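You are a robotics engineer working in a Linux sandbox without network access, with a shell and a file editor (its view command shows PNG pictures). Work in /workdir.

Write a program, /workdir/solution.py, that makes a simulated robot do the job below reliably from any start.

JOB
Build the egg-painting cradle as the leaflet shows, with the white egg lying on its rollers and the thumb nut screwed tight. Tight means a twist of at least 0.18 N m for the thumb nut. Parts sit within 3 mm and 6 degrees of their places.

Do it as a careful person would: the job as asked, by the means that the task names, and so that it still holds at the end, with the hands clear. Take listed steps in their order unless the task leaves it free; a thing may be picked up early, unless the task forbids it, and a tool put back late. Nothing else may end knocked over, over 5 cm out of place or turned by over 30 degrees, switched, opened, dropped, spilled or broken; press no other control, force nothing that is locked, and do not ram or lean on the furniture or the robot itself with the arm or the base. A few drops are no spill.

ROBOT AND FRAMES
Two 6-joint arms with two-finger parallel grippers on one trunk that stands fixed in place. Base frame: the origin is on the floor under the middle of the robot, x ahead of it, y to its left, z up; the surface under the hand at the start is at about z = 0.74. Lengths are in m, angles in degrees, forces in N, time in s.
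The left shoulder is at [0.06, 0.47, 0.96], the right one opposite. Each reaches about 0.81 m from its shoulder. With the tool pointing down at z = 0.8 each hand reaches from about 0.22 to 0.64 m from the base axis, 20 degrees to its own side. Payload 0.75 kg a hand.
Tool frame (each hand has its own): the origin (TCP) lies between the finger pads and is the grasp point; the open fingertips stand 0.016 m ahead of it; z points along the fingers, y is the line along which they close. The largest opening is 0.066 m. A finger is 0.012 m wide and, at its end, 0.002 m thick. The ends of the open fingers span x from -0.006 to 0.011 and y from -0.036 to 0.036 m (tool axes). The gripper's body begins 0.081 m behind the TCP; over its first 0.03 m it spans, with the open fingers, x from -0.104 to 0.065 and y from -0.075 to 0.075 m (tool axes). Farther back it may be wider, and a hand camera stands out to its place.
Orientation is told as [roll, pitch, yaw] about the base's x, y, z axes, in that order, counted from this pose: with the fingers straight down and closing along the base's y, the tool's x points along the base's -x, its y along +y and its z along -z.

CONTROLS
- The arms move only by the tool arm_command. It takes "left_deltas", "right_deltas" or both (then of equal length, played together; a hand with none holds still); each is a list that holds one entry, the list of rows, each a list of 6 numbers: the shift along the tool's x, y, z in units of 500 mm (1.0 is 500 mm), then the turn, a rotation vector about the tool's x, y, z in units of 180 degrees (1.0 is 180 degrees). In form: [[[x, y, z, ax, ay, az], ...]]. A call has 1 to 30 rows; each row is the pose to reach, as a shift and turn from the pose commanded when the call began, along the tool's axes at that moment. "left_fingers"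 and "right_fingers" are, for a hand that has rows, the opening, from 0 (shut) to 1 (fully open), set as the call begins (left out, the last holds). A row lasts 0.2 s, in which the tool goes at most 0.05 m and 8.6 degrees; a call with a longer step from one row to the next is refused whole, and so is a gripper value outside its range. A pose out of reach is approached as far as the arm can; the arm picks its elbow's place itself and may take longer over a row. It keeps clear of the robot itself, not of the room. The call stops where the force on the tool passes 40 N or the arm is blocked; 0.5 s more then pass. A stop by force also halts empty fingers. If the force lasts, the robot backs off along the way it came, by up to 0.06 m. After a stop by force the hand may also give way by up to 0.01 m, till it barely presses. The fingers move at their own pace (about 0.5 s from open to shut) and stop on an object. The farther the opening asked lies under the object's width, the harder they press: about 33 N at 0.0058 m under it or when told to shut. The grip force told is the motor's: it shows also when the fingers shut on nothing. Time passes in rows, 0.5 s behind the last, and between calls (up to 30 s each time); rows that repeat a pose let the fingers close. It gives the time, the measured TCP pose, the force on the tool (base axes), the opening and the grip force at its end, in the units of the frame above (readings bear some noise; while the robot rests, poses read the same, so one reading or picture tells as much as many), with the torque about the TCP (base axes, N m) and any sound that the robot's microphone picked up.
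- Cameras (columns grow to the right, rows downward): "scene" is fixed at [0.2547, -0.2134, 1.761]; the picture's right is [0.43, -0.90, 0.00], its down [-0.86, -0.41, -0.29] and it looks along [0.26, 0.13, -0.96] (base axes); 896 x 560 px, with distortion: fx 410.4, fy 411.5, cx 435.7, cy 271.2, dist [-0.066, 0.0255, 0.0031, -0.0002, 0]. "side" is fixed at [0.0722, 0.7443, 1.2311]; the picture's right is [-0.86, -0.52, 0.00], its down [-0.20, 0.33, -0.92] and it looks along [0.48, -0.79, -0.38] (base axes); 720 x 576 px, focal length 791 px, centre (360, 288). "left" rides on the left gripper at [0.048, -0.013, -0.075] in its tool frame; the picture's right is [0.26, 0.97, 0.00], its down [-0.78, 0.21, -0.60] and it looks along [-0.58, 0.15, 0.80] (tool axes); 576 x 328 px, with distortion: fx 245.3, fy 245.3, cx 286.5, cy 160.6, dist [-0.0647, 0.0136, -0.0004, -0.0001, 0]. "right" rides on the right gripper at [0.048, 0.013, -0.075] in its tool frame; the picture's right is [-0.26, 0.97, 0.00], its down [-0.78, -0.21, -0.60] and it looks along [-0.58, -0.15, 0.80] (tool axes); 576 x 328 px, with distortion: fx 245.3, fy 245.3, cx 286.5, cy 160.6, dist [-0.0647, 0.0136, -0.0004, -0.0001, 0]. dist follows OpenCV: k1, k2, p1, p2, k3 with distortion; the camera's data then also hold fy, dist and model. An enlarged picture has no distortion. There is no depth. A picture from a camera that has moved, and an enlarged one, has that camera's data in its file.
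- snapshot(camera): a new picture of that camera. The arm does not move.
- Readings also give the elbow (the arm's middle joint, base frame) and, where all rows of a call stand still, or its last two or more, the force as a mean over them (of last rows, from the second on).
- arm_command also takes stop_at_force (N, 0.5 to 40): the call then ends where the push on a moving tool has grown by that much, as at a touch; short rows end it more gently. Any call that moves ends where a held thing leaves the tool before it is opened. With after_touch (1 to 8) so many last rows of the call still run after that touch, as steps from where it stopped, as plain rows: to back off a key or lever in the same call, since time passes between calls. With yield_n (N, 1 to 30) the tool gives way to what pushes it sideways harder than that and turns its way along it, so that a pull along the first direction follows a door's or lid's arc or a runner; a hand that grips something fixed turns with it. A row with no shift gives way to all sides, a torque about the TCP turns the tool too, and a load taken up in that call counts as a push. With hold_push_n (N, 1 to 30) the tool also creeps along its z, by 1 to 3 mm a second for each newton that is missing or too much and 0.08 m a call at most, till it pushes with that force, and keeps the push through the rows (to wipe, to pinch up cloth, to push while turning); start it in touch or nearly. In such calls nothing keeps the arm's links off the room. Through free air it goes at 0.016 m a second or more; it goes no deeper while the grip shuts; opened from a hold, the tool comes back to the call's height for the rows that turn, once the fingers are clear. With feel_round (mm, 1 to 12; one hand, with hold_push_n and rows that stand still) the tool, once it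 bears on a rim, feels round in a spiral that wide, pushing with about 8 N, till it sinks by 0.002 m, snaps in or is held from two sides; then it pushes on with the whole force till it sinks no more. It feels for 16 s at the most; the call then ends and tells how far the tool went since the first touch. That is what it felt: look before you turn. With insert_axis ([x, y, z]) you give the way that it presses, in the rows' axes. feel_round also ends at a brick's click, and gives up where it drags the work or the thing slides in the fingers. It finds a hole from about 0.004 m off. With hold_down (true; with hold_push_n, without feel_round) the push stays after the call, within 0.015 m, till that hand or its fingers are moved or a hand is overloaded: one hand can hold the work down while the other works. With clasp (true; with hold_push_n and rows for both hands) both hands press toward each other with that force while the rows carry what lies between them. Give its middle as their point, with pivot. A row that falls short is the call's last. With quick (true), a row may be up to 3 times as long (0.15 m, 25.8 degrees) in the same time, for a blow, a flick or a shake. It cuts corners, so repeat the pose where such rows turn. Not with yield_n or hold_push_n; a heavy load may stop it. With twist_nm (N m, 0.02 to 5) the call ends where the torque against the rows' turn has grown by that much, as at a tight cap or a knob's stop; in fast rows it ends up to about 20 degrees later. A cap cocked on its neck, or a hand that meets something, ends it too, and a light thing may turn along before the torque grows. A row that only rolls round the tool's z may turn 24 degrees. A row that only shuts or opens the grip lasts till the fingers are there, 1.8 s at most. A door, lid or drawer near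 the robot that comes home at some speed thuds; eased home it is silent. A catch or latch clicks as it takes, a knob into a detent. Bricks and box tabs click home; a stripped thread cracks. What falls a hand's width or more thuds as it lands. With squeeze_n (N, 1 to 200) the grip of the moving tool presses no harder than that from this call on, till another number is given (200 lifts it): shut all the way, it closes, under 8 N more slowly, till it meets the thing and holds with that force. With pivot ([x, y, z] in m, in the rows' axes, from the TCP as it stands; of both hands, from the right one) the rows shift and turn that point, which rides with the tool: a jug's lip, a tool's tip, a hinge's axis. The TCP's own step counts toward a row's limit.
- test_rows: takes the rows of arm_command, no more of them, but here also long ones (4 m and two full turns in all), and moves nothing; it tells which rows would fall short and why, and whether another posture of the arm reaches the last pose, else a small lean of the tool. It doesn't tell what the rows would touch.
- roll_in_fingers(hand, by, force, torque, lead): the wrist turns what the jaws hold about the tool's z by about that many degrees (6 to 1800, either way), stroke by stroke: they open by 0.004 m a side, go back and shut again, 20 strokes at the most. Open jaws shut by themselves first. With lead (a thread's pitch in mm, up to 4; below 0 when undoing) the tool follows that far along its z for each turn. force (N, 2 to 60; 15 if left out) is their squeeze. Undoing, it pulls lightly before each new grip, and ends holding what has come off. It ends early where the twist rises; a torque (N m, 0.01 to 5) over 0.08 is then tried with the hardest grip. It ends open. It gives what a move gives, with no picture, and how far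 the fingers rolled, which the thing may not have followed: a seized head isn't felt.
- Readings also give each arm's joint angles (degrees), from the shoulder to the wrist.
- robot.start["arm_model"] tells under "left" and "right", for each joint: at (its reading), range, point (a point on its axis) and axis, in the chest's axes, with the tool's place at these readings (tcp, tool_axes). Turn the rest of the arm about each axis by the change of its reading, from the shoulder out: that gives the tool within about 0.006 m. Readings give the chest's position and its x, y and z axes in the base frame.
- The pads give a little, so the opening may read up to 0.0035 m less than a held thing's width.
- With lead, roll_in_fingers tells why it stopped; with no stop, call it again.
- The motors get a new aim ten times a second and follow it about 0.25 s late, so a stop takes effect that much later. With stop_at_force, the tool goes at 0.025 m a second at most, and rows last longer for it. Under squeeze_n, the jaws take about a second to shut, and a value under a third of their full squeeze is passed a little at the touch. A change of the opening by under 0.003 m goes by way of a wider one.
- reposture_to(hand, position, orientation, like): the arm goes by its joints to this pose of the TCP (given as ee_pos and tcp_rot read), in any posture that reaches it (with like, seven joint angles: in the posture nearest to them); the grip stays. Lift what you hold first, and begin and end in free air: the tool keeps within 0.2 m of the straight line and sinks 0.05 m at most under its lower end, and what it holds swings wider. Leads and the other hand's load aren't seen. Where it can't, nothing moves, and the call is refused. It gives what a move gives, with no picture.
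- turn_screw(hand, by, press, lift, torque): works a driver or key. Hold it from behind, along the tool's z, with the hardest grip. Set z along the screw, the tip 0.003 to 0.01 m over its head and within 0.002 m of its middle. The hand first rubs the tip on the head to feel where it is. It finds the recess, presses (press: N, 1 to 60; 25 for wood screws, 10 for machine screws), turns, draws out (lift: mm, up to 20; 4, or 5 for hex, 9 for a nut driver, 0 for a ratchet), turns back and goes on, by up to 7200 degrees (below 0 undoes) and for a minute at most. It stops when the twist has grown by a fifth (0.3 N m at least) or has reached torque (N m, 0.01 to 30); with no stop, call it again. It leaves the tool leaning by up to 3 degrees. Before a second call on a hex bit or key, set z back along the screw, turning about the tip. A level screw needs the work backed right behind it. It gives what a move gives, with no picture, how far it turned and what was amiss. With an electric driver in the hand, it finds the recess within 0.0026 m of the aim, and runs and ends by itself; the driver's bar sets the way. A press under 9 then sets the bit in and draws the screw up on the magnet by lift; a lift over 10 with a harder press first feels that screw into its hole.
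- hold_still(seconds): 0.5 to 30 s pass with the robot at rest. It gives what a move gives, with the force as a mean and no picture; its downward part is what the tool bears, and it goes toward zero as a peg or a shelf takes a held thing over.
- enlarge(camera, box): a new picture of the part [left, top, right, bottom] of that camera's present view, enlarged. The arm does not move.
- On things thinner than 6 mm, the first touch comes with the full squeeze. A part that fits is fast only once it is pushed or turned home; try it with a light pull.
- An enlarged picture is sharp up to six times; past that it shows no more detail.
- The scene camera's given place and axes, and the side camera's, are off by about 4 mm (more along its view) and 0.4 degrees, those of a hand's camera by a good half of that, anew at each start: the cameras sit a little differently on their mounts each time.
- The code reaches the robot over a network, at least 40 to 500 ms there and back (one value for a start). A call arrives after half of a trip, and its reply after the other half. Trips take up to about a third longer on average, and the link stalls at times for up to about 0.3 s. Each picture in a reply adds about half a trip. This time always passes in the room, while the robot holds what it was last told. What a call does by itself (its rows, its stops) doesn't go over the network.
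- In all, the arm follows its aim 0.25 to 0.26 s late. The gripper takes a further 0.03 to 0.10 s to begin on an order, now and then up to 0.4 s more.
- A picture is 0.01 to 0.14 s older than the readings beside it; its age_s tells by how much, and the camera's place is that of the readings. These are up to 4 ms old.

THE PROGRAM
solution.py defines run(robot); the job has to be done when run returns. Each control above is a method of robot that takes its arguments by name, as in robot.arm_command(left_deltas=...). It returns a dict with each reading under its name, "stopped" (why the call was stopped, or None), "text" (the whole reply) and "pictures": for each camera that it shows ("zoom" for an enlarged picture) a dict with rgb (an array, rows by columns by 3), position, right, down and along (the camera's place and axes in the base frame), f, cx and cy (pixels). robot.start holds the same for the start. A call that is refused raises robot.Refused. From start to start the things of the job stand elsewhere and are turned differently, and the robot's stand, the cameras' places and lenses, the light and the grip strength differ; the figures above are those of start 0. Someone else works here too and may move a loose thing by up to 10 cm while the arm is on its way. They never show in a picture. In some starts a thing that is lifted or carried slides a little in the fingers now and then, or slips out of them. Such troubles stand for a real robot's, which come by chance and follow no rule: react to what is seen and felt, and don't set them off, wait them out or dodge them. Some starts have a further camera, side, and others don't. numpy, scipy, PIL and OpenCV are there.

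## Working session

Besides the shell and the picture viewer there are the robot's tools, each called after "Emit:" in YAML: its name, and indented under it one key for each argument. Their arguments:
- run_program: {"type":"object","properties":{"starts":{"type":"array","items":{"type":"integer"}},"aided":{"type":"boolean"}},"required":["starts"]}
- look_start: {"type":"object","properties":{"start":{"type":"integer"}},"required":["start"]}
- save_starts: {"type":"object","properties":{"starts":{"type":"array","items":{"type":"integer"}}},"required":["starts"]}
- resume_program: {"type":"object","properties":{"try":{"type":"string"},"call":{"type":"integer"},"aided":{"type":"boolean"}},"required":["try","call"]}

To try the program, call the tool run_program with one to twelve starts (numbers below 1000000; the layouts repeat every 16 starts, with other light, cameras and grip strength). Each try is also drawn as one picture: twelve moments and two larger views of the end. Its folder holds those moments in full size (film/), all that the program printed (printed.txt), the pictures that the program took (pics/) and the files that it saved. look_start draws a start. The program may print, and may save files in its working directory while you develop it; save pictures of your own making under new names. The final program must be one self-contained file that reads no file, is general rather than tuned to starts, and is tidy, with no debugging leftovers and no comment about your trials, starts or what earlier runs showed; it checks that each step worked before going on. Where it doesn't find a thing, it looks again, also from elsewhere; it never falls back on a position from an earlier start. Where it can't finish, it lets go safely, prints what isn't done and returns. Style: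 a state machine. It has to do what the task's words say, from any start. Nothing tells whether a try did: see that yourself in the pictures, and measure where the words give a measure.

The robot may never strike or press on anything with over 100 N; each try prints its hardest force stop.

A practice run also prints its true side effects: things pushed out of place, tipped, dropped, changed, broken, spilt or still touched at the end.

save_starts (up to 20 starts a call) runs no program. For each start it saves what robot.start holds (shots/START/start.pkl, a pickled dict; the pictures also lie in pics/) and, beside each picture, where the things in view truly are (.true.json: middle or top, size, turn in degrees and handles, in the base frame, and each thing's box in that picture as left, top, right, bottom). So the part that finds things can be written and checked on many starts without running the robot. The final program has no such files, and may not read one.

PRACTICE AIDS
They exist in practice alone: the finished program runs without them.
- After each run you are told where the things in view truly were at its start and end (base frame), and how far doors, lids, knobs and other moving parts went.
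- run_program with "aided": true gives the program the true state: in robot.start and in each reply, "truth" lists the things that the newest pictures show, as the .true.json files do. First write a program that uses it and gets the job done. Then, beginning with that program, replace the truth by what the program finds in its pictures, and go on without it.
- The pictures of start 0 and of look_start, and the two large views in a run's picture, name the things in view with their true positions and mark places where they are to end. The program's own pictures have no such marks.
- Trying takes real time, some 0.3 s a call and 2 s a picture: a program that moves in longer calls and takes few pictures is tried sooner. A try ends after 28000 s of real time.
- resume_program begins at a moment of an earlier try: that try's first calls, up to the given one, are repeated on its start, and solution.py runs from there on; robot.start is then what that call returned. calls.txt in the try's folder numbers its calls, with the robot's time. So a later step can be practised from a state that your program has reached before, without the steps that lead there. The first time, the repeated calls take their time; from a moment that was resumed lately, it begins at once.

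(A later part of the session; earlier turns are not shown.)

```bash
cd /workdir && ls -la src dev && wc -l src/*
```

```text
dev:
total 100
drwxr-xr-x 2 agent agent 4096 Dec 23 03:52 .
drwxr-xr-x 8 agent agent 4096 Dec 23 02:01 ..
-rw-r--r-- 1 agent agent  241 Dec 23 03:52 b.sh
-rw-r--r-- 1 agent agent 2206 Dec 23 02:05 ba.py
-rw-r--r-- 1 agent agent 1167 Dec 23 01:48 basic.py
-rw-r--r-- 1 agent agent  222 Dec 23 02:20 build.py
-rw-r--r-- 1 agent agent  681 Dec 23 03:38 exp.py
-rw-r--r-- 1 agent agent  165 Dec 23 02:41 exp_all.py
-rw-r--r-- 1 agent agent 4638 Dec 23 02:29 exp_common.py
-rw-r--r-- 1 agent agent  963 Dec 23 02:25 exp_plate.py
-rw-r--r-- 1 agent agent  392 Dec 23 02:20 fake.py
-rw-r--r-- 1 agent agent 2896 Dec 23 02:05 geo.py
-rw-r--r-- 1 agent agent 7283 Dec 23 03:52 hooks.py
-rw-r--r-- 1 agent agent 3422 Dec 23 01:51 kin.py
-rw-r--r-- 1 agent agent  286 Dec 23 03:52 l.sh
-rw-r--r-- 1 agent agent 1494 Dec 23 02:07 lib.py
-rw-r--r-- 1 agent agent  809 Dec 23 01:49 mont.py
-rw-r--r-- 1 agent agent 1446 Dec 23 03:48 ov.py
-rw-r--r-- 1 agent agent  925 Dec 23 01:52 plot.py
-rw-r--r-- 1 agent agent 4033 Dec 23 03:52 sim.py
-rw-r--r-- 1 agent agent  198 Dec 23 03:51 sub.py
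-rw-r--r-- 1 agent agent 1737 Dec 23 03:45 surv.py
-rw-r--r-- 1 agent agent  747 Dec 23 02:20 truthinit.py

src:
total 112
drwxr-xr-x 2 agent agent  4096 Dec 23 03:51 .
drwxr-xr-x 8 agent agent  4096 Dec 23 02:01 ..
-rw-r--r-- 1 agent agent   600 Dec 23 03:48 00_head.py
-rw-r--r-- 1 agent agent  8249 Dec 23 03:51 10_geometry.py
-rw-r--r-- 1 agent agent  4368 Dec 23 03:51 20_shapes.py
-rw-r--r-- 1 agent agent 10055 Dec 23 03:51 30_vision.py
-rw-r--r-- 1 agent agent  4466 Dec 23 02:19 40_kinematics.py
-rw-r--r-- 1 agent agent  6580 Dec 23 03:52 50_arm.py
-rw-r--r-- 1 agent agent  4350 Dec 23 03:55 55_parts.py
-rw-r--r-- 1 agent agent  3895 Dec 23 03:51 58_search.py
-rw-r--r-- 1 agent agent  7417 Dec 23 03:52 60_bench.py
-rw-r--r-- 1 agent agent 10037 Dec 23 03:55 70_planning.py
-rw-r--r-- 1 agent agent 16979 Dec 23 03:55 80_builder.py
   18 src/00_head.py
  198 src/10_geometry.py
   87 src/20_shapes.py
  210 src/30_vision.py
  100 src/40_kinematics.py
  133 src/50_arm.py
   76 src/55_parts.py
   65 src/58_search.py
  128 src/60_bench.py
  172 src/70_planning.py
  387 src/80_builder.py
 1574 total
```

```bash
cd /workdir && cat src/00_head* src/10_geometry* src/20_shapes*
```

```text
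"""Builds the egg-painting cradle."""

import collections
import copy
import itertools

import cv2
import numpy as np
from scipy.sparse.csgraph import connected_components
from scipy.spatial import ConvexHull
from scipy.spatial.transform import Rotation

COLOURS = {
    "wood": (186, 155, 113), "teal": (80, 113, 117), "blue": (76, 114, 160), "orange": (218, 120, 57),
    "red": (182, 60, 55), "steel": (142, 141, 141), "black": (40, 40, 41), "white": (212, 209, 206),
    "brass": (143, 107, 35), "slot": (61, 45, 27), "paper": (205, 203, 203), "unsure": (40, 40, 41),
}
MATERIALS = list(COLOURS)
# ---------------------------------------------------------------- geometry

MM = 0.001
X, Y, Z = np.eye(3)


def unit(v):
    return v / np.maximum(np.linalg.norm(v, axis=-1, keepdims=True), 1e-12)


def pose(position=(0, 0, 0), axes=np.eye(3)):
    """A 4 x 4 matrix. Like the functions that follow, it also takes stacks."""
    T = np.zeros(np.broadcast_shapes(np.shape(position)[:-1], axes.shape[:-2]) + (4, 4))
    T[..., :3, :3], T[..., :3, 3], T[..., 3, 3] = axes, position, 1
    return T


def shift(x=0.0, y=0.0, z=0.0):
    return pose(np.stack(np.broadcast_arrays(x, y, z), -1))


def turn(axis, degrees):
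    a, K = np.radians(degrees)[..., None, None], np.cross(np.eye(3), axis)
    return pose(axes=np.eye(3) + np.sin(a) * K + (1 - np.cos(a)) * (K @ K))


def inverse(T):
    return np.linalg.inv(T)


def apply(T, points):
    return np.asarray(points) @ T[:3, :3].T + T[:3, 3]


def nudged(T, step):
    """T shifted by step[:3] and turned about its own origin by step[3:] (base axes)."""
    step = np.array(step, float)
    return pose(T[..., :3, 3] + step[..., :3], Rotation.from_rotvec(step[..., 3:]).as_matrix() @ T[..., :3, :3])


def difference(A, B):
    """The step for which nudged(B, step) is A."""
    rotation = Rotation.from_matrix(A[..., :3, :3] @ B[..., :3, :3].swapaxes(-1, -2))
    return np.concatenate([A[..., :3, 3] - B[..., :3, 3], rotation.as_rotvec()], -1)


def angle_between(a, b):
    return float(np.degrees(np.arccos(np.clip(unit(a) @ unit(b), -1, 1))))


def heading(v):
    return float(np.degrees(np.arctan2(v[1], v[0])))


def spread(mm, degrees, axes=np.eye(3)):
    """Square root of a pose's covariance, from deviations along and about the given axes."""
    deviations = np.r_[np.ones(3) * mm * MM, np.radians(np.ones(3) * degrees)]
    return np.kron(np.eye(2), axes) * deviations


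def sliding(mm, degrees):
    """The spread of a thing that stands level."""
    return spread((mm, mm, 0), (0, 0, degrees))


class Solid:
    """A convex piece of one material, less its convex holes. Corners are given in mm."""

    CREASE = np.cos(np.radians(35))

    def __init__(self, corners, material, holes=()):
        self.material, self.holes = MATERIALS.index(material), holes
        corners = np.asarray(corners, float) * MM
        hull = ConvexHull(corners)
        self.corners = corners[hull.vertices]
        self.centre = (corners.min(0) + corners.max(0)) / 2
        self.radius = np.linalg.norm(corners - self.centre, axis=1).max()
        _, first, plane_of = np.unique(hull.equations.round(5) + 0.0, axis=0,
                                       return_index=True, return_inverse=True)
        self.normals, self.offsets = hull.equations[first, :3], hull.equations[first, 3]
        points, tangents, faces = [], [], []
        for facet, triangle in enumerate(hull.simplices):
            for k, other in enumerate(hull.neighbors[facet]):
                if plane_of[facet] < plane_of[other]:
                    a, b = corners[np.delete(triangle, k)]
                    n = max(1, round(np.linalg.norm(b - a) / MM))
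                    points.append(a + np.outer((np.arange(n) + 0.5) / n, b - a))
                    tangents.append(np.tile((b - a) / n, (n, 1)))
                    faces.append(np.tile([plane_of[facet], plane_of[other]], (n, 1)))
        self.points, self.tangents, self.faces = map(np.vstack, (points, tangents, faces))
        self.sharp = np.prod(self.normals[self.faces], axis=1).sum(1) < self.CREASE
        smooth = np.zeros((len(first),) * 2, bool)
        smooth[tuple(self.faces[~self.sharp].T)] = True
        self.patches = connected_components(smooth, directed=False)[1]

    def edges(self, eye):
        """Points and tangents of the creases and outlines that face the eye."""
        facing = (self.normals @ eye + self.offsets > 0)[self.faces].sum(1)
        chosen = [(self, (facing == 1) | (facing == 2) & self.sharp)]
        chosen += [(hole, hole.sharp) for hole in self.holes]
        return (np.vstack([s.points[m] for s, m in chosen]),
                np.vstack([s.tangents[m] for s, m in chosen]))

    def span(self, eye, rays):
        """Where rays enter and leave the hull, and through which planes."""
        slope = rays @ self.normals.T + 1e-15
        reach = -(self.normals @ eye + self.offsets) / slope
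        enter, leave = np.where(slope < 0, reach, -np.inf), np.where(slope > 0, reach, np.inf)
        return enter.max(1), leave.min(1), enter.argmax(1), leave.argmin(1)

    def cast(self, eye, rays):
        """Distance, material, smooth patch and normal at which each ray meets the solid."""
        near, far, plane, _ = self.span(eye, rays)
        material = np.full(len(rays), self.material)
        patch, normal = self.patches[plane], self.normals[plane]
        for k, hole in enumerate(self.holes):
            enter, leave, _, plane = hole.span(eye, rays)
            m = (enter <= near + 1e-7) & (near < leave)
            near[m], material[m], normal[m] = leave[m], hole.material, -hole.normals[plane[m]]
            patch[m] = 30 * (k + 1) + hole.patches[plane[m]]
        return np.where((near < far - 1e-7) & (near > 0), near, np.inf), material, patch, normal

    def distance(self, points):
        """A lower bound of the distance to the hull; below zero inside."""
        return (points @ self.normals.T + self.offsets).max(-1)


def prism(outline, low, high, axis=2):
    return np.vstack([np.insert(np.asarray(outline, float), axis, end, axis=1) for end in (low, high)])


def box(x, y, z):
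    return np.array(list(itertools.product(x, y, z)), float)


def circle(radius, x=0.0, y=0.0, sides=28):
    a = np.arange(sides) * 2 * np.pi / sides
    return np.c_[x + radius * np.cos(a), y + radius * np.sin(a)]


class Body:
    """A rigid thing: its solids and where it is believed to be."""

    def __init__(self, name, solids, T=np.eye(4)):
        self.name, self.solids, self.T = name, solids, T
        points = np.vstack([s.corners for s in solids] + [s.points for s in solids])
        self.cloud = points[np.unique(np.round(points / (3 * MM)), axis=0, return_index=True)[1]]
        self.middle, self.half = (points.max(0) + points.min(0)) / 2, np.ptp(points, axis=0) / 2
        self.radius = np.linalg.norm(points - self.middle, axis=1).max()

    @property
    def position(self):
        return self.T[:3, 3]

    def at(self, T):
        twin = copy.copy(self)
        twin.T = T
        return twin

    def telling(self, doubt):
        """The part of a spread of its pose that makes a difference."""
        return doubt

    def distance(self, other, most):
        """How near the other's edges come to this body, if nearer than most."""
        T = inverse(self.T) @ other.T
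        if (np.abs(apply(T, other.middle) - self.middle) > self.half + other.radius + most).any():
            return most
        points = apply(T, other.cloud)
        points = points[(np.abs(points - self.middle) < self.half + most).all(1)]
        return min(s.distance(points).min(initial=most) for s in self.solids) if len(points) else most


def gap(these, those, most=10 * MM):
    """The least distance between two sets of bodies, if less than most."""
    for a, b in itertools.product(these, those):
        most = b.distance(a, a.distance(b, most))
    return most


def cast(bodies, eye, rays):
    """Distance, material, patch number and normal of the first surface on each unit ray."""
    n = len(rays)
    near, normal = np.full(n, np.inf), np.tile(Z, (n, 1))
    material, patch = np.full(n, MATERIALS.index("wood")), np.full(n, -1)
    count = itertools.count(step=100)
    for body in bodies:
        R = body.T[:3, :3]
        own_eye, own_rays = (eye - body.position) @ R, rays @ R
        for solid, number in zip(body.solids, count):
            to = solid.centre - own_eye
            close = np.flatnonzero(to @ to - (own_rays @ to) ** 2 < solid.radius ** 2)
            if len(close):
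                t, m, p, v = solid.cast(own_eye, own_rays[close])
                first = t < near[close]
                i = close[first]
                near[i], material[i], patch[i], normal[i] = t[first], m[first], number + p[first], v[first] @ R.T
    return near, material, patch, normal
# ---------------------------------------------------------------- the kit's shapes (mm)
# Board and base: origin on the table, x from the slots toward the post, z up.
# Loose parts: origin in their middle, x along their length.

BOARD_TOP, BASE_TOP, POST_TOP, STUD_TOP = 6, 26, 126, 144
SLOT_X, SLOT_Y, POST_X, NOTCH_X = -15, 50, 32, 17
PLATE_SHOULDER, PLATE_TOP, NOTCH_FLOOR = -17, 29, 17
GUIDE_HOLE_X, FINGERTIP = 10, 17
NUT_HOME, THREAD, PITCH = POST_TOP + 17, 5.9, 1.0


def rod(radius, start, end, material):
    return Solid(prism(circle(radius), start, end, axis=0), material)


def board_shape():
    rails = [Solid(box((15, 103), (y - 4, y + 4), (BOARD_TOP, 28)), "wood",
                   [Solid(prism([(x - 3, 20), (x + 3, 20), (x + 6, 28), (x - 6, 28)], y - 4, y + 4, axis=1), "wood")
                    for x in (33, 85)]) for y in (-140, -240)]
    return [Solid(box((-120, 120), (-280, 280), (0, BOARD_TOP - 0.005)), "wood"),
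            Solid(box((-120, 120), (-280, 280), (BOARD_TOP - 0.005, BOARD_TOP)), "teal"),
            Solid(box((22, 78), (141, 229), (BOARD_TOP, 19.5)), "wood"),
            Solid(box((-82, -38), (157, 213), (BOARD_TOP, 15.5)), "wood",
                  [Solid(box((-74, -46), (165, 205), (7, 15.5)), "wood")])] + rails


def leaflet_shape():
    """Its origin is the middle of its foot."""
    return [Solid(prism([(0, 0), (135, 265), (137, 264), (2, 0)], -210, 210, axis=1), "paper")]


def base_shape():
    slots = [Solid(box((SLOT_X - 20.35, SLOT_X + 20.35), (y - 4.33, y + 4.33), (12, BASE_TOP)), "slot")
             for y in (-SLOT_Y, SLOT_Y)]
    tenon = np.vstack([box((-6, 6), (-6, 6), (POST_TOP, 134.5)), box((-5, 5), (-5, 5), (135.5,))]) + POST_X * X
    stud = np.vstack([prism(circle(3, sides=16), 135.5, 143), prism(circle(2, sides=16), 143, STUD_TOP)]) + POST_X * X
    return [Solid(box((-70, 55), (-90, 90), (BOARD_TOP, BASE_TOP)), "wood", slots),
            Solid(box((POST_X - 15, POST_X + 15), (-11, 11), (BASE_TOP, POST_TOP)), "wood"),
            Solid(tenon, "wood"), Solid(stud, "steel")]


def plate_shape():
    outlines = [[(-32, PLATE_SHOULDER), (32, PLATE_SHOULDER), (32, NOTCH_FLOOR), (-32, NOTCH_FLOOR)],
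                [(s * x, z) for s in (-1, 1) for x, z in ((13.7, NOTCH_FLOOR), (13.7, 26.6), (11.3, PLATE_TOP))]]
    outlines += [[(s * x, z) for x, z in ((20.3, NOTCH_FLOOR), (32, NOTCH_FLOOR), (32, PLATE_TOP),
                                          (22.7, PLATE_TOP), (20.3, 26.6))] for s in (-1, 1)]
    return ([Solid(prism(outline, -4, 4, axis=1), "blue") for outline in outlines]
            + [Solid(box((-20, 20), (-4, 4), (-29, PLATE_SHOULDER)), "wood")])


def roller_shape(knob):
    solids = [rod(3, -57, 57, "steel")]
    for s in (-1, 1):
        solids += [rod(11, 11 * s, 17 * s, "black"), rod(6, 57 * s, 61 * s, "steel")]
    if knob:
        solids.append(Solid(np.vstack([prism(circle(11), 63, 74, axis=0), prism(circle(9), 61, 76, axis=0)]), "red"))
    return solids


def egg_shape():
    angles = np.linspace(0.08, np.pi - 0.08, 18)
    return [Solid(np.vstack([np.insert(circle(np.sin(a) * (22 - 1.7 * np.cos(a))), 0, 29 * np.cos(a), axis=1)
                             for a in angles]), "white")]


def guide_shape():
    outline = np.vstack([circle(r, x, s * (12 - r)) for r, x in ((11, -39), (5, 45)) for s in (-1, 1)])
    square = box((-6.3, 6.3), (-6.3, 6.3), (-5, 5)) + GUIDE_HOLE_X * X
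    return [Solid(prism(outline, -5, 5), "orange", [Solid(square, "slot"), Solid(prism(circle(5, -37), -5, 5), "slot")])]


def nut_shape():
    return [Solid(prism(circle(14), -3, 7), "brass", [Solid(prism(circle(3.3, sides=16), -3, 7), "slot")]),
            Solid(prism(circle(8), -7, -3), "brass")]


def finger_shape():
    """In the tool's axes, with y counted outward from the pad."""
    sections = (((-3, 8), 3, FINGERTIP), ((-8, 12), 7, 0), ((-22, 23), 24, -38), ((-27, 29), 27, -50), ((-22, 22), 27, -80))
    return [Solid(np.vstack([box(x, (0, y), (z,)) for x, y, z in sections]), "unsure")]


def palm_shape(camera):
    boxes = (((-33, 30), (-76, 76), (-103, -78)), ((-113, -65), (-22, 22), (-138, -96)),
             ((-70, 0), (-22, 22), (-140, -108)), ((-26, 26), (-30, 30), (-225, -103)))
    lens = apply(camera, box((-10, 10), (-10, 10), (-19, -1)) * MM) / MM
    return [Solid(box(*b), "unsure") for b in boxes] + [Solid(lens, "unsure")]
```

```bash
cd /workdir && cat src/30_vision* src/40_kin* src/50_arm*
```

```text
# ---------------------------------------------------------------- fitting shapes to pictures

def tone(rgb):
    """Two hue figures and a brightness, in units of their usual scatter. Light cancels in differences."""
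    mix = np.array([[7, 0, -7], [-5, 10, -5], [0.9, 0.9, 0.9]], np.float32)
    return np.log(np.asarray(rgb, np.float32) + 12) @ mix.T


TONES = tone(list(COLOURS.values()))


def sample(image, uv):
    """Bilinear values at an (a, b, 2) array of pixel places."""
    return cv2.remap(image, np.ascontiguousarray(uv, np.float32), None, cv2.INTER_LINEAR,
                     borderMode=cv2.BORDER_REPLICATE)


def camera_pose(picture):
    axes = np.array([picture["right"], picture["down"], picture["along"]]).T
    return pose(picture["position"], Rotation.from_matrix(axes).as_matrix())


class View:
    """An enlarged picture (these have no distortion) and where its camera is believed to be."""

    def __init__(self, picture, T):
        self.T, self.f = T, picture["f"]
        self.centre = np.array([picture["cx"], picture["cy"]]) - 0.5
        self.rgb = cv2.GaussianBlur(picture["rgb"].astype(np.float32), (0, 0), 0.7)
        self.tones = tone(self.rgb)
        self.size = np.array(self.rgb.shape[1::-1])

    @property
    def eye(self):
        return self.T[:3, 3]

    def project(self, points):
        p = (points - self.eye) @ self.T[:3, :3]
        return self.f * p[..., :2] / np.maximum(p[..., 2:], 1e-4) + self.centre

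    def shows(self, uv, margin=4):
        return ((uv > margin) & (uv < self.size - 1 - margin)).all(-1)

    def rays(self, uv):
        return unit(np.c_[(uv - self.centre) / self.f, np.ones(len(uv))]) @ self.T[:3, :3].T


class Edges:
    """The edge points of some bodies that a view should show, with the colour step expected at each."""

    def __init__(self, view, bodies, others, spacing=4.0):
        self.view, self.bodies = view, bodies
        points, tangents, owner = [], [], []
        for k, body in enumerate(bodies):
            for solid in body.solids:
                p, t = solid.edges(apply(inverse(body.T), view.eye))
                points.append(apply(body.T, p))
                tangents.append(t @ body.T[:3, :3].T)
                owner.append(np.full(len(p), k))
        points, tangents, owner = map(np.concatenate, (points, tangents, owner))
        uv = view.project(points)
        along = view.project(points + tangents) - uv
        run = np.cumsum(np.minimum(np.linalg.norm(along, axis=1), spacing) * view.shows(uv)) // spacing
        i = np.flatnonzero(np.diff(run, prepend=0) > 0)
        scene = list(bodies) + list(others)
        across = unit(along[:, ::-1] * [1, -1])
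        offsets = np.array([-0.1, 0.1, -2.0, 2.0])[:, None, None]
        hits = cast(scene, view.eye, view.rays((uv[i] + offsets * across[i]).reshape(-1, 2)))
        near, material, patch = (h.reshape(4, -1) for h in hits[:3])
        normal = hits[3].reshape(4, -1, 3)
        beyond = near[:2] - np.linalg.norm(points[i] - view.eye, axis=1)
        visible = (beyond.max(0) > -0.5 * MM) & (beyond.min(0) < 0.5 * MM) & (beyond.min(0) > -6 * MM)
        alone = (patch[:2] == patch[2:]).all(0)
        differs = (material[0] != material[1]) | ((normal[0] * normal[1]).sum(1) < Solid.CREASE)
        keep = visible & alone & differs & (material != MATERIALS.index("unsure")).all(0)
        i = i[keep]
        self.points, self.uv, self.across, self.owner = points[i], uv[i], across[i], owner[i]
        self.step = TONES[material[1, keep]] - TONES[material[0, keep]]
        self.contrast = np.linalg.norm(self.step, axis=1)

    def likeness(self, step, i=slice(None)):
        """From 0 to 1: how well colour steps of shape (points, n, 3) agree with the expected ones."""
        contrast = self.contrast[i, None]
        along = np.einsum("pnc,pc->pn", step, unit(self.step[i]))
        size = np.sqrt(np.einsum("pnc,pnc->pn", step, step)) + 1e-6
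        border = np.clip(along / (0.6 * contrast + 1e-6), 0, 1) * np.clip(2.5 * along / size - 1.2, 0, 1)
        fold = 0.4 * np.clip(np.abs(step[..., 2]) / 0.6, 0, 1) * np.clip(2 * np.abs(step[..., 2]) / size - 0.5, 0, 1)
        return np.where(contrast > 0.5, border, fold)

    def match(self, reach):
        """For each point, how far across the picture's edge lies (pixels), and how well it matches."""
        s = np.arange(-reach - 2, reach + 2.01, 0.5)
        line = self.uv[:, None] + s[:, None] * self.across[:, None]
        aside = self.across[:, None, ::-1] * [1, -1]
        rgb = sum(sample(self.view.rgb, line + k * aside) for k in (-1.2, 0, 1.2)) / 3
        tones = tone(rgb)
        like = self.likeness(tones[:, 8:] - tones[:, :-8])
        slope = np.linalg.norm(rgb[:, 5:-1] - rgb[:, 1:-5], axis=2)
        before, here, after = slope[:, :-2], slope[:, 1:-1], slope[:, 2:]
        like *= (here >= before) & (here > after) & (here > 5)
        best = np.arange(len(like)), (like * np.sqrt(here) * np.exp(-(s[4:-4] / reach) ** 2)).argmax(1)
        fine = 0.25 * (after - before)[best] / np.maximum((2 * here - before - after)[best], 1e-3)
        return s[4:-4][best[1]] + np.clip(fine, -0.25, 0.25), like[best]

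    def flow(self, unknowns):
        """How the points move in the picture with the unknowns' scaled steps: (points, 2, 6 n)."""
        R = self.view.T[:3, :3]
        p = (self.points - self.view.eye) @ R
        by_point = (R.T[:2] - p[:, :2, None] / p[:, 2:, None] * R[:, 2]) * self.view.f / p[:, 2:, None]
        columns = []
        for u in unknowns:
            sign = np.array([b in u.riders for b in self.bodies], float)[self.owner] - (self.view in u.riders)
            arm = (self.points - u.T[:3, 3])[:, None]
            columns.append(sign[:, None, None] * np.concatenate([by_point, np.cross(arm, by_point)], 2) @ u.spread)
        return np.concatenate(columns, 2)


class Unknown:
    """A pose to be fitted, how far it may be off, and the bodies and views that move with it."""

    def __init__(self, T, spread_, riders):
        self.T, self.start, self.spread, self.riders = T, T, spread_, riders
        self.x = np.zeros(6)

    def set(self, scaled_step):
        self.x = scaled_step
        self.put(nudged(self.start, self.spread @ scaled_step))

    def put(self, T):
        change = T @ inverse(self.T)
        for rider in self.riders:
            rider.T = change @ rider.T
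        self.T = T


class Fit:
    """Moves the unknowns till the bodies' edges lie on those in the views."""

    PIXEL_NOISE = 0.8

    def __init__(self, views, unknowns, bodies, others=(), search=True):
        self.views, self.unknowns, self.bodies, self.others = views, unknowns, bodies, others
        self.x = np.concatenate([unknown.x for unknown in unknowns])
        self.covariance = np.eye(len(self.x))
        self.found = dict.fromkeys(bodies, 0)
        self.expected = dict.fromkeys(bodies, 0)
        if search:
            self.search()
        for reach in (5, 3, 2):
            self.refine(reach)

    def edges(self):
        every = [Edges(view, self.bodies, self.others) for view in self.views]
        return [e for e in every if len(e.uv)]

    def move(self, step):
        self.x = self.x + step
        for unknown, x in zip(self.unknowns, self.x.reshape(-1, 6)):
            unknown.set(x)

    def search(self, tries=700):
        """Random search from coarse to fine, for a start from which refining can't go astray."""
        random = np.random.default_rng(0)
        sets = []
        for e in self.edges():
            flow = e.flow(self.unknowns).astype(np.float32)
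            i = random.permutation(np.flatnonzero((e.contrast > 0.5) & flow.any((1, 2))))[:260]
            if len(i):
                sets.append((e, i, flow[i]))
        if not sets:
            return
        x = random.normal(size=(2 * tries, len(self.x)))
        x[0], scatter = 0, 0.45
        for _ in range(5):
            score = -0.5 * ((x + self.x) ** 2).sum(1)
            for e, i, flow in sets:
                width = np.clip(0.6 * scatter * np.linalg.norm(np.einsum("pc,pcx->px", e.across[i], flow), axis=1), 1.5, 9)
                uv = (flow @ x.T.astype(np.float32)).transpose(0, 2, 1) + e.uv[i, None].astype(np.float32)
                half = (e.across[i] * width[:, None])[:, None].astype(np.float32)
                score += 0.5 * e.likeness(sample(e.view.tones, uv + half) - sample(e.view.tones, uv - half), i).sum(0)
            best = x[np.argsort(-score)[:14]]
            x = np.vstack([best, best[random.integers(14, size=tries)] + 0.7 * scatter * random.normal(size=(tries, len(self.x)))])
            scatter *= 0.5
        self.move(best[0])

    def refine(self, reach):
        sets = self.edges()
        if not sets:
            return
        J = np.vstack([np.einsum("pc,pcx->px", e.across, e.flow(self.unknowns)) for e in sets])
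        offset, like = np.hstack([e.match(reach) for e in sets])
        step = np.zeros(len(self.x))
        for scale in np.geomspace(reach, 0.5, 6):
            weight = like / (1 + ((offset - J @ step) / scale) ** 2) ** 2 / self.PIXEL_NOISE ** 2
            self.covariance = np.linalg.inv(J.T * weight @ J + np.eye(len(step)))
            step = self.covariance @ (J.T @ (weight * offset) - self.x)
        self.move(step)
        owner, clear = np.concatenate([e.owner for e in sets]), np.concatenate([e.contrast for e in sets]) > 0.5
        hit = clear & (like > 0.3) & (np.abs(offset - J @ step) < 1.0)
        for k, body in enumerate(self.bodies):
            self.found[body], self.expected[body] = int(hit[owner == k].sum()), int(clear[owner == k].sum())

    def share(self, *bodies):
        """The part of these bodies' expected edge points that was found; few points count for less."""
        bodies = bodies or self.bodies
        return sum(self.found[b] for b in bodies) / (sum(self.expected[b] for b in bodies) + 5)

    def uncertainty(self, unknown):
        k = 6 * self.unknowns.index(unknown)
        return unknown.spread @ self.covariance[k:k + 6, k:k + 6] @ unknown.spread.T
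# ---------------------------------------------------------------- an arm's kinematics (degrees)

JOINT_AXES = np.array([Z, Y, Y, Z, Y, Z])
ELBOW_SET, UPPER_ARM, FOREARM, HAND = 0.05955, 0.3, 0.3, 0.1997
LINKS = shift([0, ELBOW_SET, 0, 0, 0, 0], 0, [0, UPPER_ARM, FOREARM, 0, 0, HAND])


def chain(q):
    """The frames at the links' ends, counted from the shoulder. The last is the tool's."""
    frames = [np.eye(4)]
    for axis, angle, link in zip(JOINT_AXES, np.moveaxis(q, -1, 0), LINKS):
        frames.append(frames[-1] @ turn(axis, angle) @ link)
    return np.stack(frames[1:], -3)


def forward(q):
    return chain(q)[..., -1, :, :]


def jacobian(q):
    """For each joint, the tool's step for one radian."""
    frames = chain(q)
    axes = np.einsum("...jab,jb->...ja", frames[..., :3, :3], JOINT_AXES)
    arms = frames[..., -1:, :3, 3] - (frames @ inverse(LINKS))[..., :3, 3]
    return np.concatenate([np.cross(axes, arms), axes], -1)


def levers(q):
    """The lever that a weight at the tool has on each joint."""
    return -jacobian(q)[..., 2]


def backward(T):
    """The joints for a tool pose, elbow up. Out of reach, the arm is stretched."""
    wrist = T[..., :3, 3] - HAND * T[..., :3, 2]
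    upper, lean = np.hypot(ELBOW_SET, UPPER_ARM), np.arctan2(ELBOW_SET, UPPER_ARM)
    bend = np.arccos(np.clip(((wrist ** 2).sum(-1) - upper ** 2 - FOREARM ** 2) / (2 * upper * FOREARM), -1, 1))
    x, y, z = np.moveaxis(wrist, -1, 0)
    rise = np.arctan2(FOREARM * np.sin(bend), upper + FOREARM * np.cos(bend))
    waist, shoulder, elbow = np.degrees([np.arctan2(y, x), np.arctan2(np.hypot(x, y), z) - rise - lean, bend + lean])
    M = turn(Y, -shoulder - elbow) @ turn(Z, -waist) @ T
    hand = np.degrees([np.arctan2(M[..., 1, 2], M[..., 0, 2]), np.arccos(np.clip(M[..., 2, 2], -1, 1)),
                       np.arctan2(M[..., 2, 1], -M[..., 2, 0])])
    return np.stack([waist, shoulder, elbow, *hand], -1)


class Calibration:
    """Where an arm's tool and camera truly are at given joint readings, learnt from that camera's views."""

    STAND, LENS, MISFIT = spread(7, 0.5), spread(2, 0.25), spread(0.4, 0.08)
    ZEROS, SAG = np.array([0.7, 0.5, 0.5, 3.0, 2.0, 3.0]), np.array([0, 0.4, 0.5, 0.6, 0.6, 0])

    def __init__(self, shoulder, camera):
        self.nominal = shoulder, camera
        self.sightings = []
        self.x, self.covariance = np.zeros(24), np.eye(24)
        self.set(self.x)

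    def set(self, x):
        stand, lens, zeros, sag = x.reshape(4, 6)
        self.shoulder, self.camera = nudged(self.nominal[0], self.STAND @ stand), nudged(self.nominal[1], self.LENS @ lens)
        self.zeros, self.sag = self.ZEROS * zeros, self.SAG * sag

    def tool(self, q):
        return self.shoulder @ forward(q + self.zeros + self.sag * levers(q))

    def joints(self, T):
        q = backward(inverse(self.shoulder) @ T) - self.zeros
        return q - self.sag * levers(q)

    def slopes(self, q):
        """The camera's pose, and how it changes with each unknown figure."""
        poses = []
        for change in np.eye(25, 24) * 0.01:
            self.set(self.x + change)
            poses.append(self.tool(q) @ self.camera)
        return poses[-1], np.stack([difference(T, poses[-1]) for T in poses[:-1]], -1) / 0.01

    def doubt(self, q):
        """The spread of the camera's pose."""
        shoulder, (_, J) = self.shoulder, self.slopes(q)
        self.shoulder = shoulder
        return np.linalg.cholesky(J @ self.covariance @ J.T + 4 * self.MISFIT ** 2)

    def learn(self, q, seen, covariance):
        self.sightings.append((q, seen, inverse(np.linalg.cholesky(covariance + self.MISFIT ** 2))))
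        qs, poses, scales = map(np.array, zip(*self.sightings))
        crowd = np.exp(-(np.linalg.norm(qs - qs[:, None], axis=2) / 15) ** 2).sum(1)
        for k in range(3):
            T, J = self.slopes(qs)
            J, miss = scales @ J, np.einsum("nab,nb->na", scales, difference(poses, T))
            weight = 1 / crowd / (1 + (k > 0) * (miss ** 2).sum(1) / 30)
            self.covariance = inverse(np.einsum("n,nai,naj->ij", weight, J, J) + np.eye(24))
            self.x = self.x + self.covariance @ (np.einsum("n,nai,na->i", weight, J, miss) - self.x)
        self.set(self.x)
        self.anchor(q, seen)

    def anchor(self, q, seen):
        """Takes up what the model misses at this posture."""
        self.shoulder = seen @ inverse(self.tool(q) @ self.camera) @ self.shoulder
# ---------------------------------------------------------------- moving an arm

DOWN = turn(Y, 180)
FULL_OPENING, EMPTY = 66 * MM, 2.5 * MM
STIFFNESS = np.array([200, 300, 250, 15, 60, 10])


class Trouble(Exception):
    """A step went wrong."""


def friction(q):
    """How far each joint trails its order: the middle and the half width of the band in which it sticks."""
    lever = levers(q)
    upper, fore = np.sin(np.radians([q[1] + 11.2, q[1] + q[2]]))
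    middle = [0, -0.6 - 1.13 * upper + 0.18 * fore - lever[2], 0.58 - 0.75 * fore - 0.6 * lever[2],
              -2.5 * lever[3], -1.9 * lever[4], 0]
    half = [0.15, 0.16 + abs(0.56 * upper + 0.51 * fore + 0.66 * lever[2]), max(0.2, 0.36 * fore + 1.35 * lever[2] - 0.28),
            0.2, 0.28, 0.27]
    return np.array(middle), np.array(half)


def within_reach(start, end):
    """The postures, as few as a row's length allows, that lead from start to end."""
    step = difference(forward(end), forward(start))
    rows = max(np.linalg.norm(step[:3]) / 0.047, np.degrees(np.linalg.norm(step[3:])) / 8)
    return list(np.linspace(start, end, 2 + int(rows))[1:])


class Arm:
    """Moves by joint angles, ordering each joint ahead by what its friction holds back."""

    def __init__(self, robot, side):
        self.robot, self.side = robot, side
        self.sign = 1 if side == "right" else -1
        self.mirror = np.array([self.sign, 1, 1, self.sign, 1, self.sign])
        self.shoulder = shift(0.06, -0.47 * self.sign, 0.96)
        self.parked = self.mirror * [-20, -25, 118, 0, 80, 0]
        self.read(robot.start)
        self.ordered, self.opening, self.held = self.q + friction(self.q)[0], FULL_OPENING, None
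        lens = inverse(self.shoulder @ forward(self.q)) @ camera_pose(robot.start["pictures"][side])
        self.model = Calibration(self.shoulder, lens)
        self.palm, self.finger = Body("palm", palm_shape(lens)), Body("finger", finger_shape())
        self.forearm = Body("forearm", [Solid(box((-28, 28), (-32, 32), (-330, 25)), "unsure")])

    def read(self, reply):
        """Takes the joint angles, made finer by the tool's pose, and the fingers' opening."""
        self.reply, self.width = reply, reply[f"{self.side}_width"]
        q = self.mirror * np.delete(reply[f"{self.side}_joint angles"], 2)
        axes = Rotation.from_euler("xyz", reply[f"{self.side}_tcp_rot"], degrees=True).as_matrix()
        scale = inverse(spread(0.1, 0.04))
        miss = scale @ difference(pose(reply[f"{self.side}_ee_pos"], axes) @ DOWN, self.shoulder @ forward(q))
        J = scale @ jacobian(q).T * np.radians(0.04)
        self.q = q + 0.04 * np.linalg.solve(J.T @ J + np.eye(6), J.T @ miss)

    @property
    def T(self):
        return self.model.tool(self.q)

    def bodies(self, T, opening):
        fingers = [self.finger.at(T @ np.diag([1, s, 1, 1]) @ shift(y=opening / 2)) for s in (-1, 1)]
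        return [self.palm.at(T)] + fingers

    def forearm_at(self, q):
        return self.forearm.at(self.model.shoulder @ chain(q + self.model.zeros)[3])

    def order(self, postures):
        """Sends the arm through these joint angles, a row for each."""
        for first in range(0, len(postures), 30):
            batch, before = np.array(postures[first:first + 30]), self.T
            rows = difference(inverse(forward(self.ordered)) @ forward(batch), np.eye(4)) / np.repeat([0.5, np.pi], 3)
            fingers = float(np.clip(self.opening / FULL_OPENING, 0, 1))
            self.read(self.robot.arm_command(**{f"{self.side}_deltas": [rows.tolist()], f"{self.side}_fingers": fingers}))
            self.ordered = batch[-1]
            if self.held:
                self.held.T = self.T @ inverse(before) @ self.held.T
            if self.reply["stopped"]:
                self.ordered = self.q + friction(self.q)[0]
                raise Trouble(f"the {self.side} arm stopped: {self.reply['stopped']}")

    def follow(self, path, pace=1.0, free=True):
        """Runs along a path of joint angles, and ends with the joints at ease.

        Rows count from the order before, so what a move in free air misses corrects the record of that order.
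        """
        postures, start = [], self.q
        for end in path:
            step = np.abs(np.radians(end - start) @ jacobian(np.array([start, (start + end) / 2, end]))).max(0)
            size = max(np.linalg.norm(step[:3]) / (24 * MM), np.degrees(np.linalg.norm(step[3:])) / 5,
                       np.abs(end - start).max() / 8)
            for q in np.linspace(start, end, 2 + int(size / pace))[1:]:
                middle, half = friction(q)
                postures += within_reach(postures[-1] if postures else self.ordered,
                                         q + middle + np.clip((end - start) / 0.04, -1, 1) * half)
            start = end
        self.order(postures + [postures[-1]] * 2 + [start + friction(start)[0]])
        if free:
            self.ordered = self.ordered + (0.5 if len(postures) > 8 else 0.2) * np.clip(self.q - start, -1.5, 1.5)

    def line(self, T, pace=0.4, free=True):
        """Moves the tool straight to T."""
        step = difference(T, self.T)
        count = 1 + int(max(np.linalg.norm(step[:3]) / (10 * MM), np.degrees(np.linalg.norm(step[3:])) / 3))
        self.follow(self.model.joints(nudged(self.T, np.linspace(0, step, count + 1)[1:])), pace, free)

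    def settle(self, T, tries, mm):
        """Moves to T again and again till the tool comes to rest near enough."""
        for _ in range(tries):
            self.line(T)
            if np.linalg.norm((self.T - T)[:3, 3] * [1, 1, 0.6]) < mm * MM:
                return

    def ease(self):
        """Takes the load off whatever the tool touches."""
        self.follow([self.q], free=False)

    def press(self, T, newtons):
        """Presses down at T, by ordering the joints as far beyond as they give way under that force."""
        q = self.model.joints(T)
        self.follow([q, q + np.degrees(newtons * levers(q) / STIFFNESS)], 0.2, free=False)

    def set_fingers(self, opening):
        self.opening = opening
        self.order([self.ordered])

    def grips(self, width):
        """Whether the shut fingers have something of this width between them."""
        return max(width - 4.5 * MM, EMPTY) < self.width < width + 2 * MM

    def twist(self):
        """The torque against a clockwise turn about the vertical, as felt by the last joint, which has the least friction."""
        along = forward(self.q)[:3, 2]
        return along @ self.reply[f"{self.side}_torque"] / along[2]
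```

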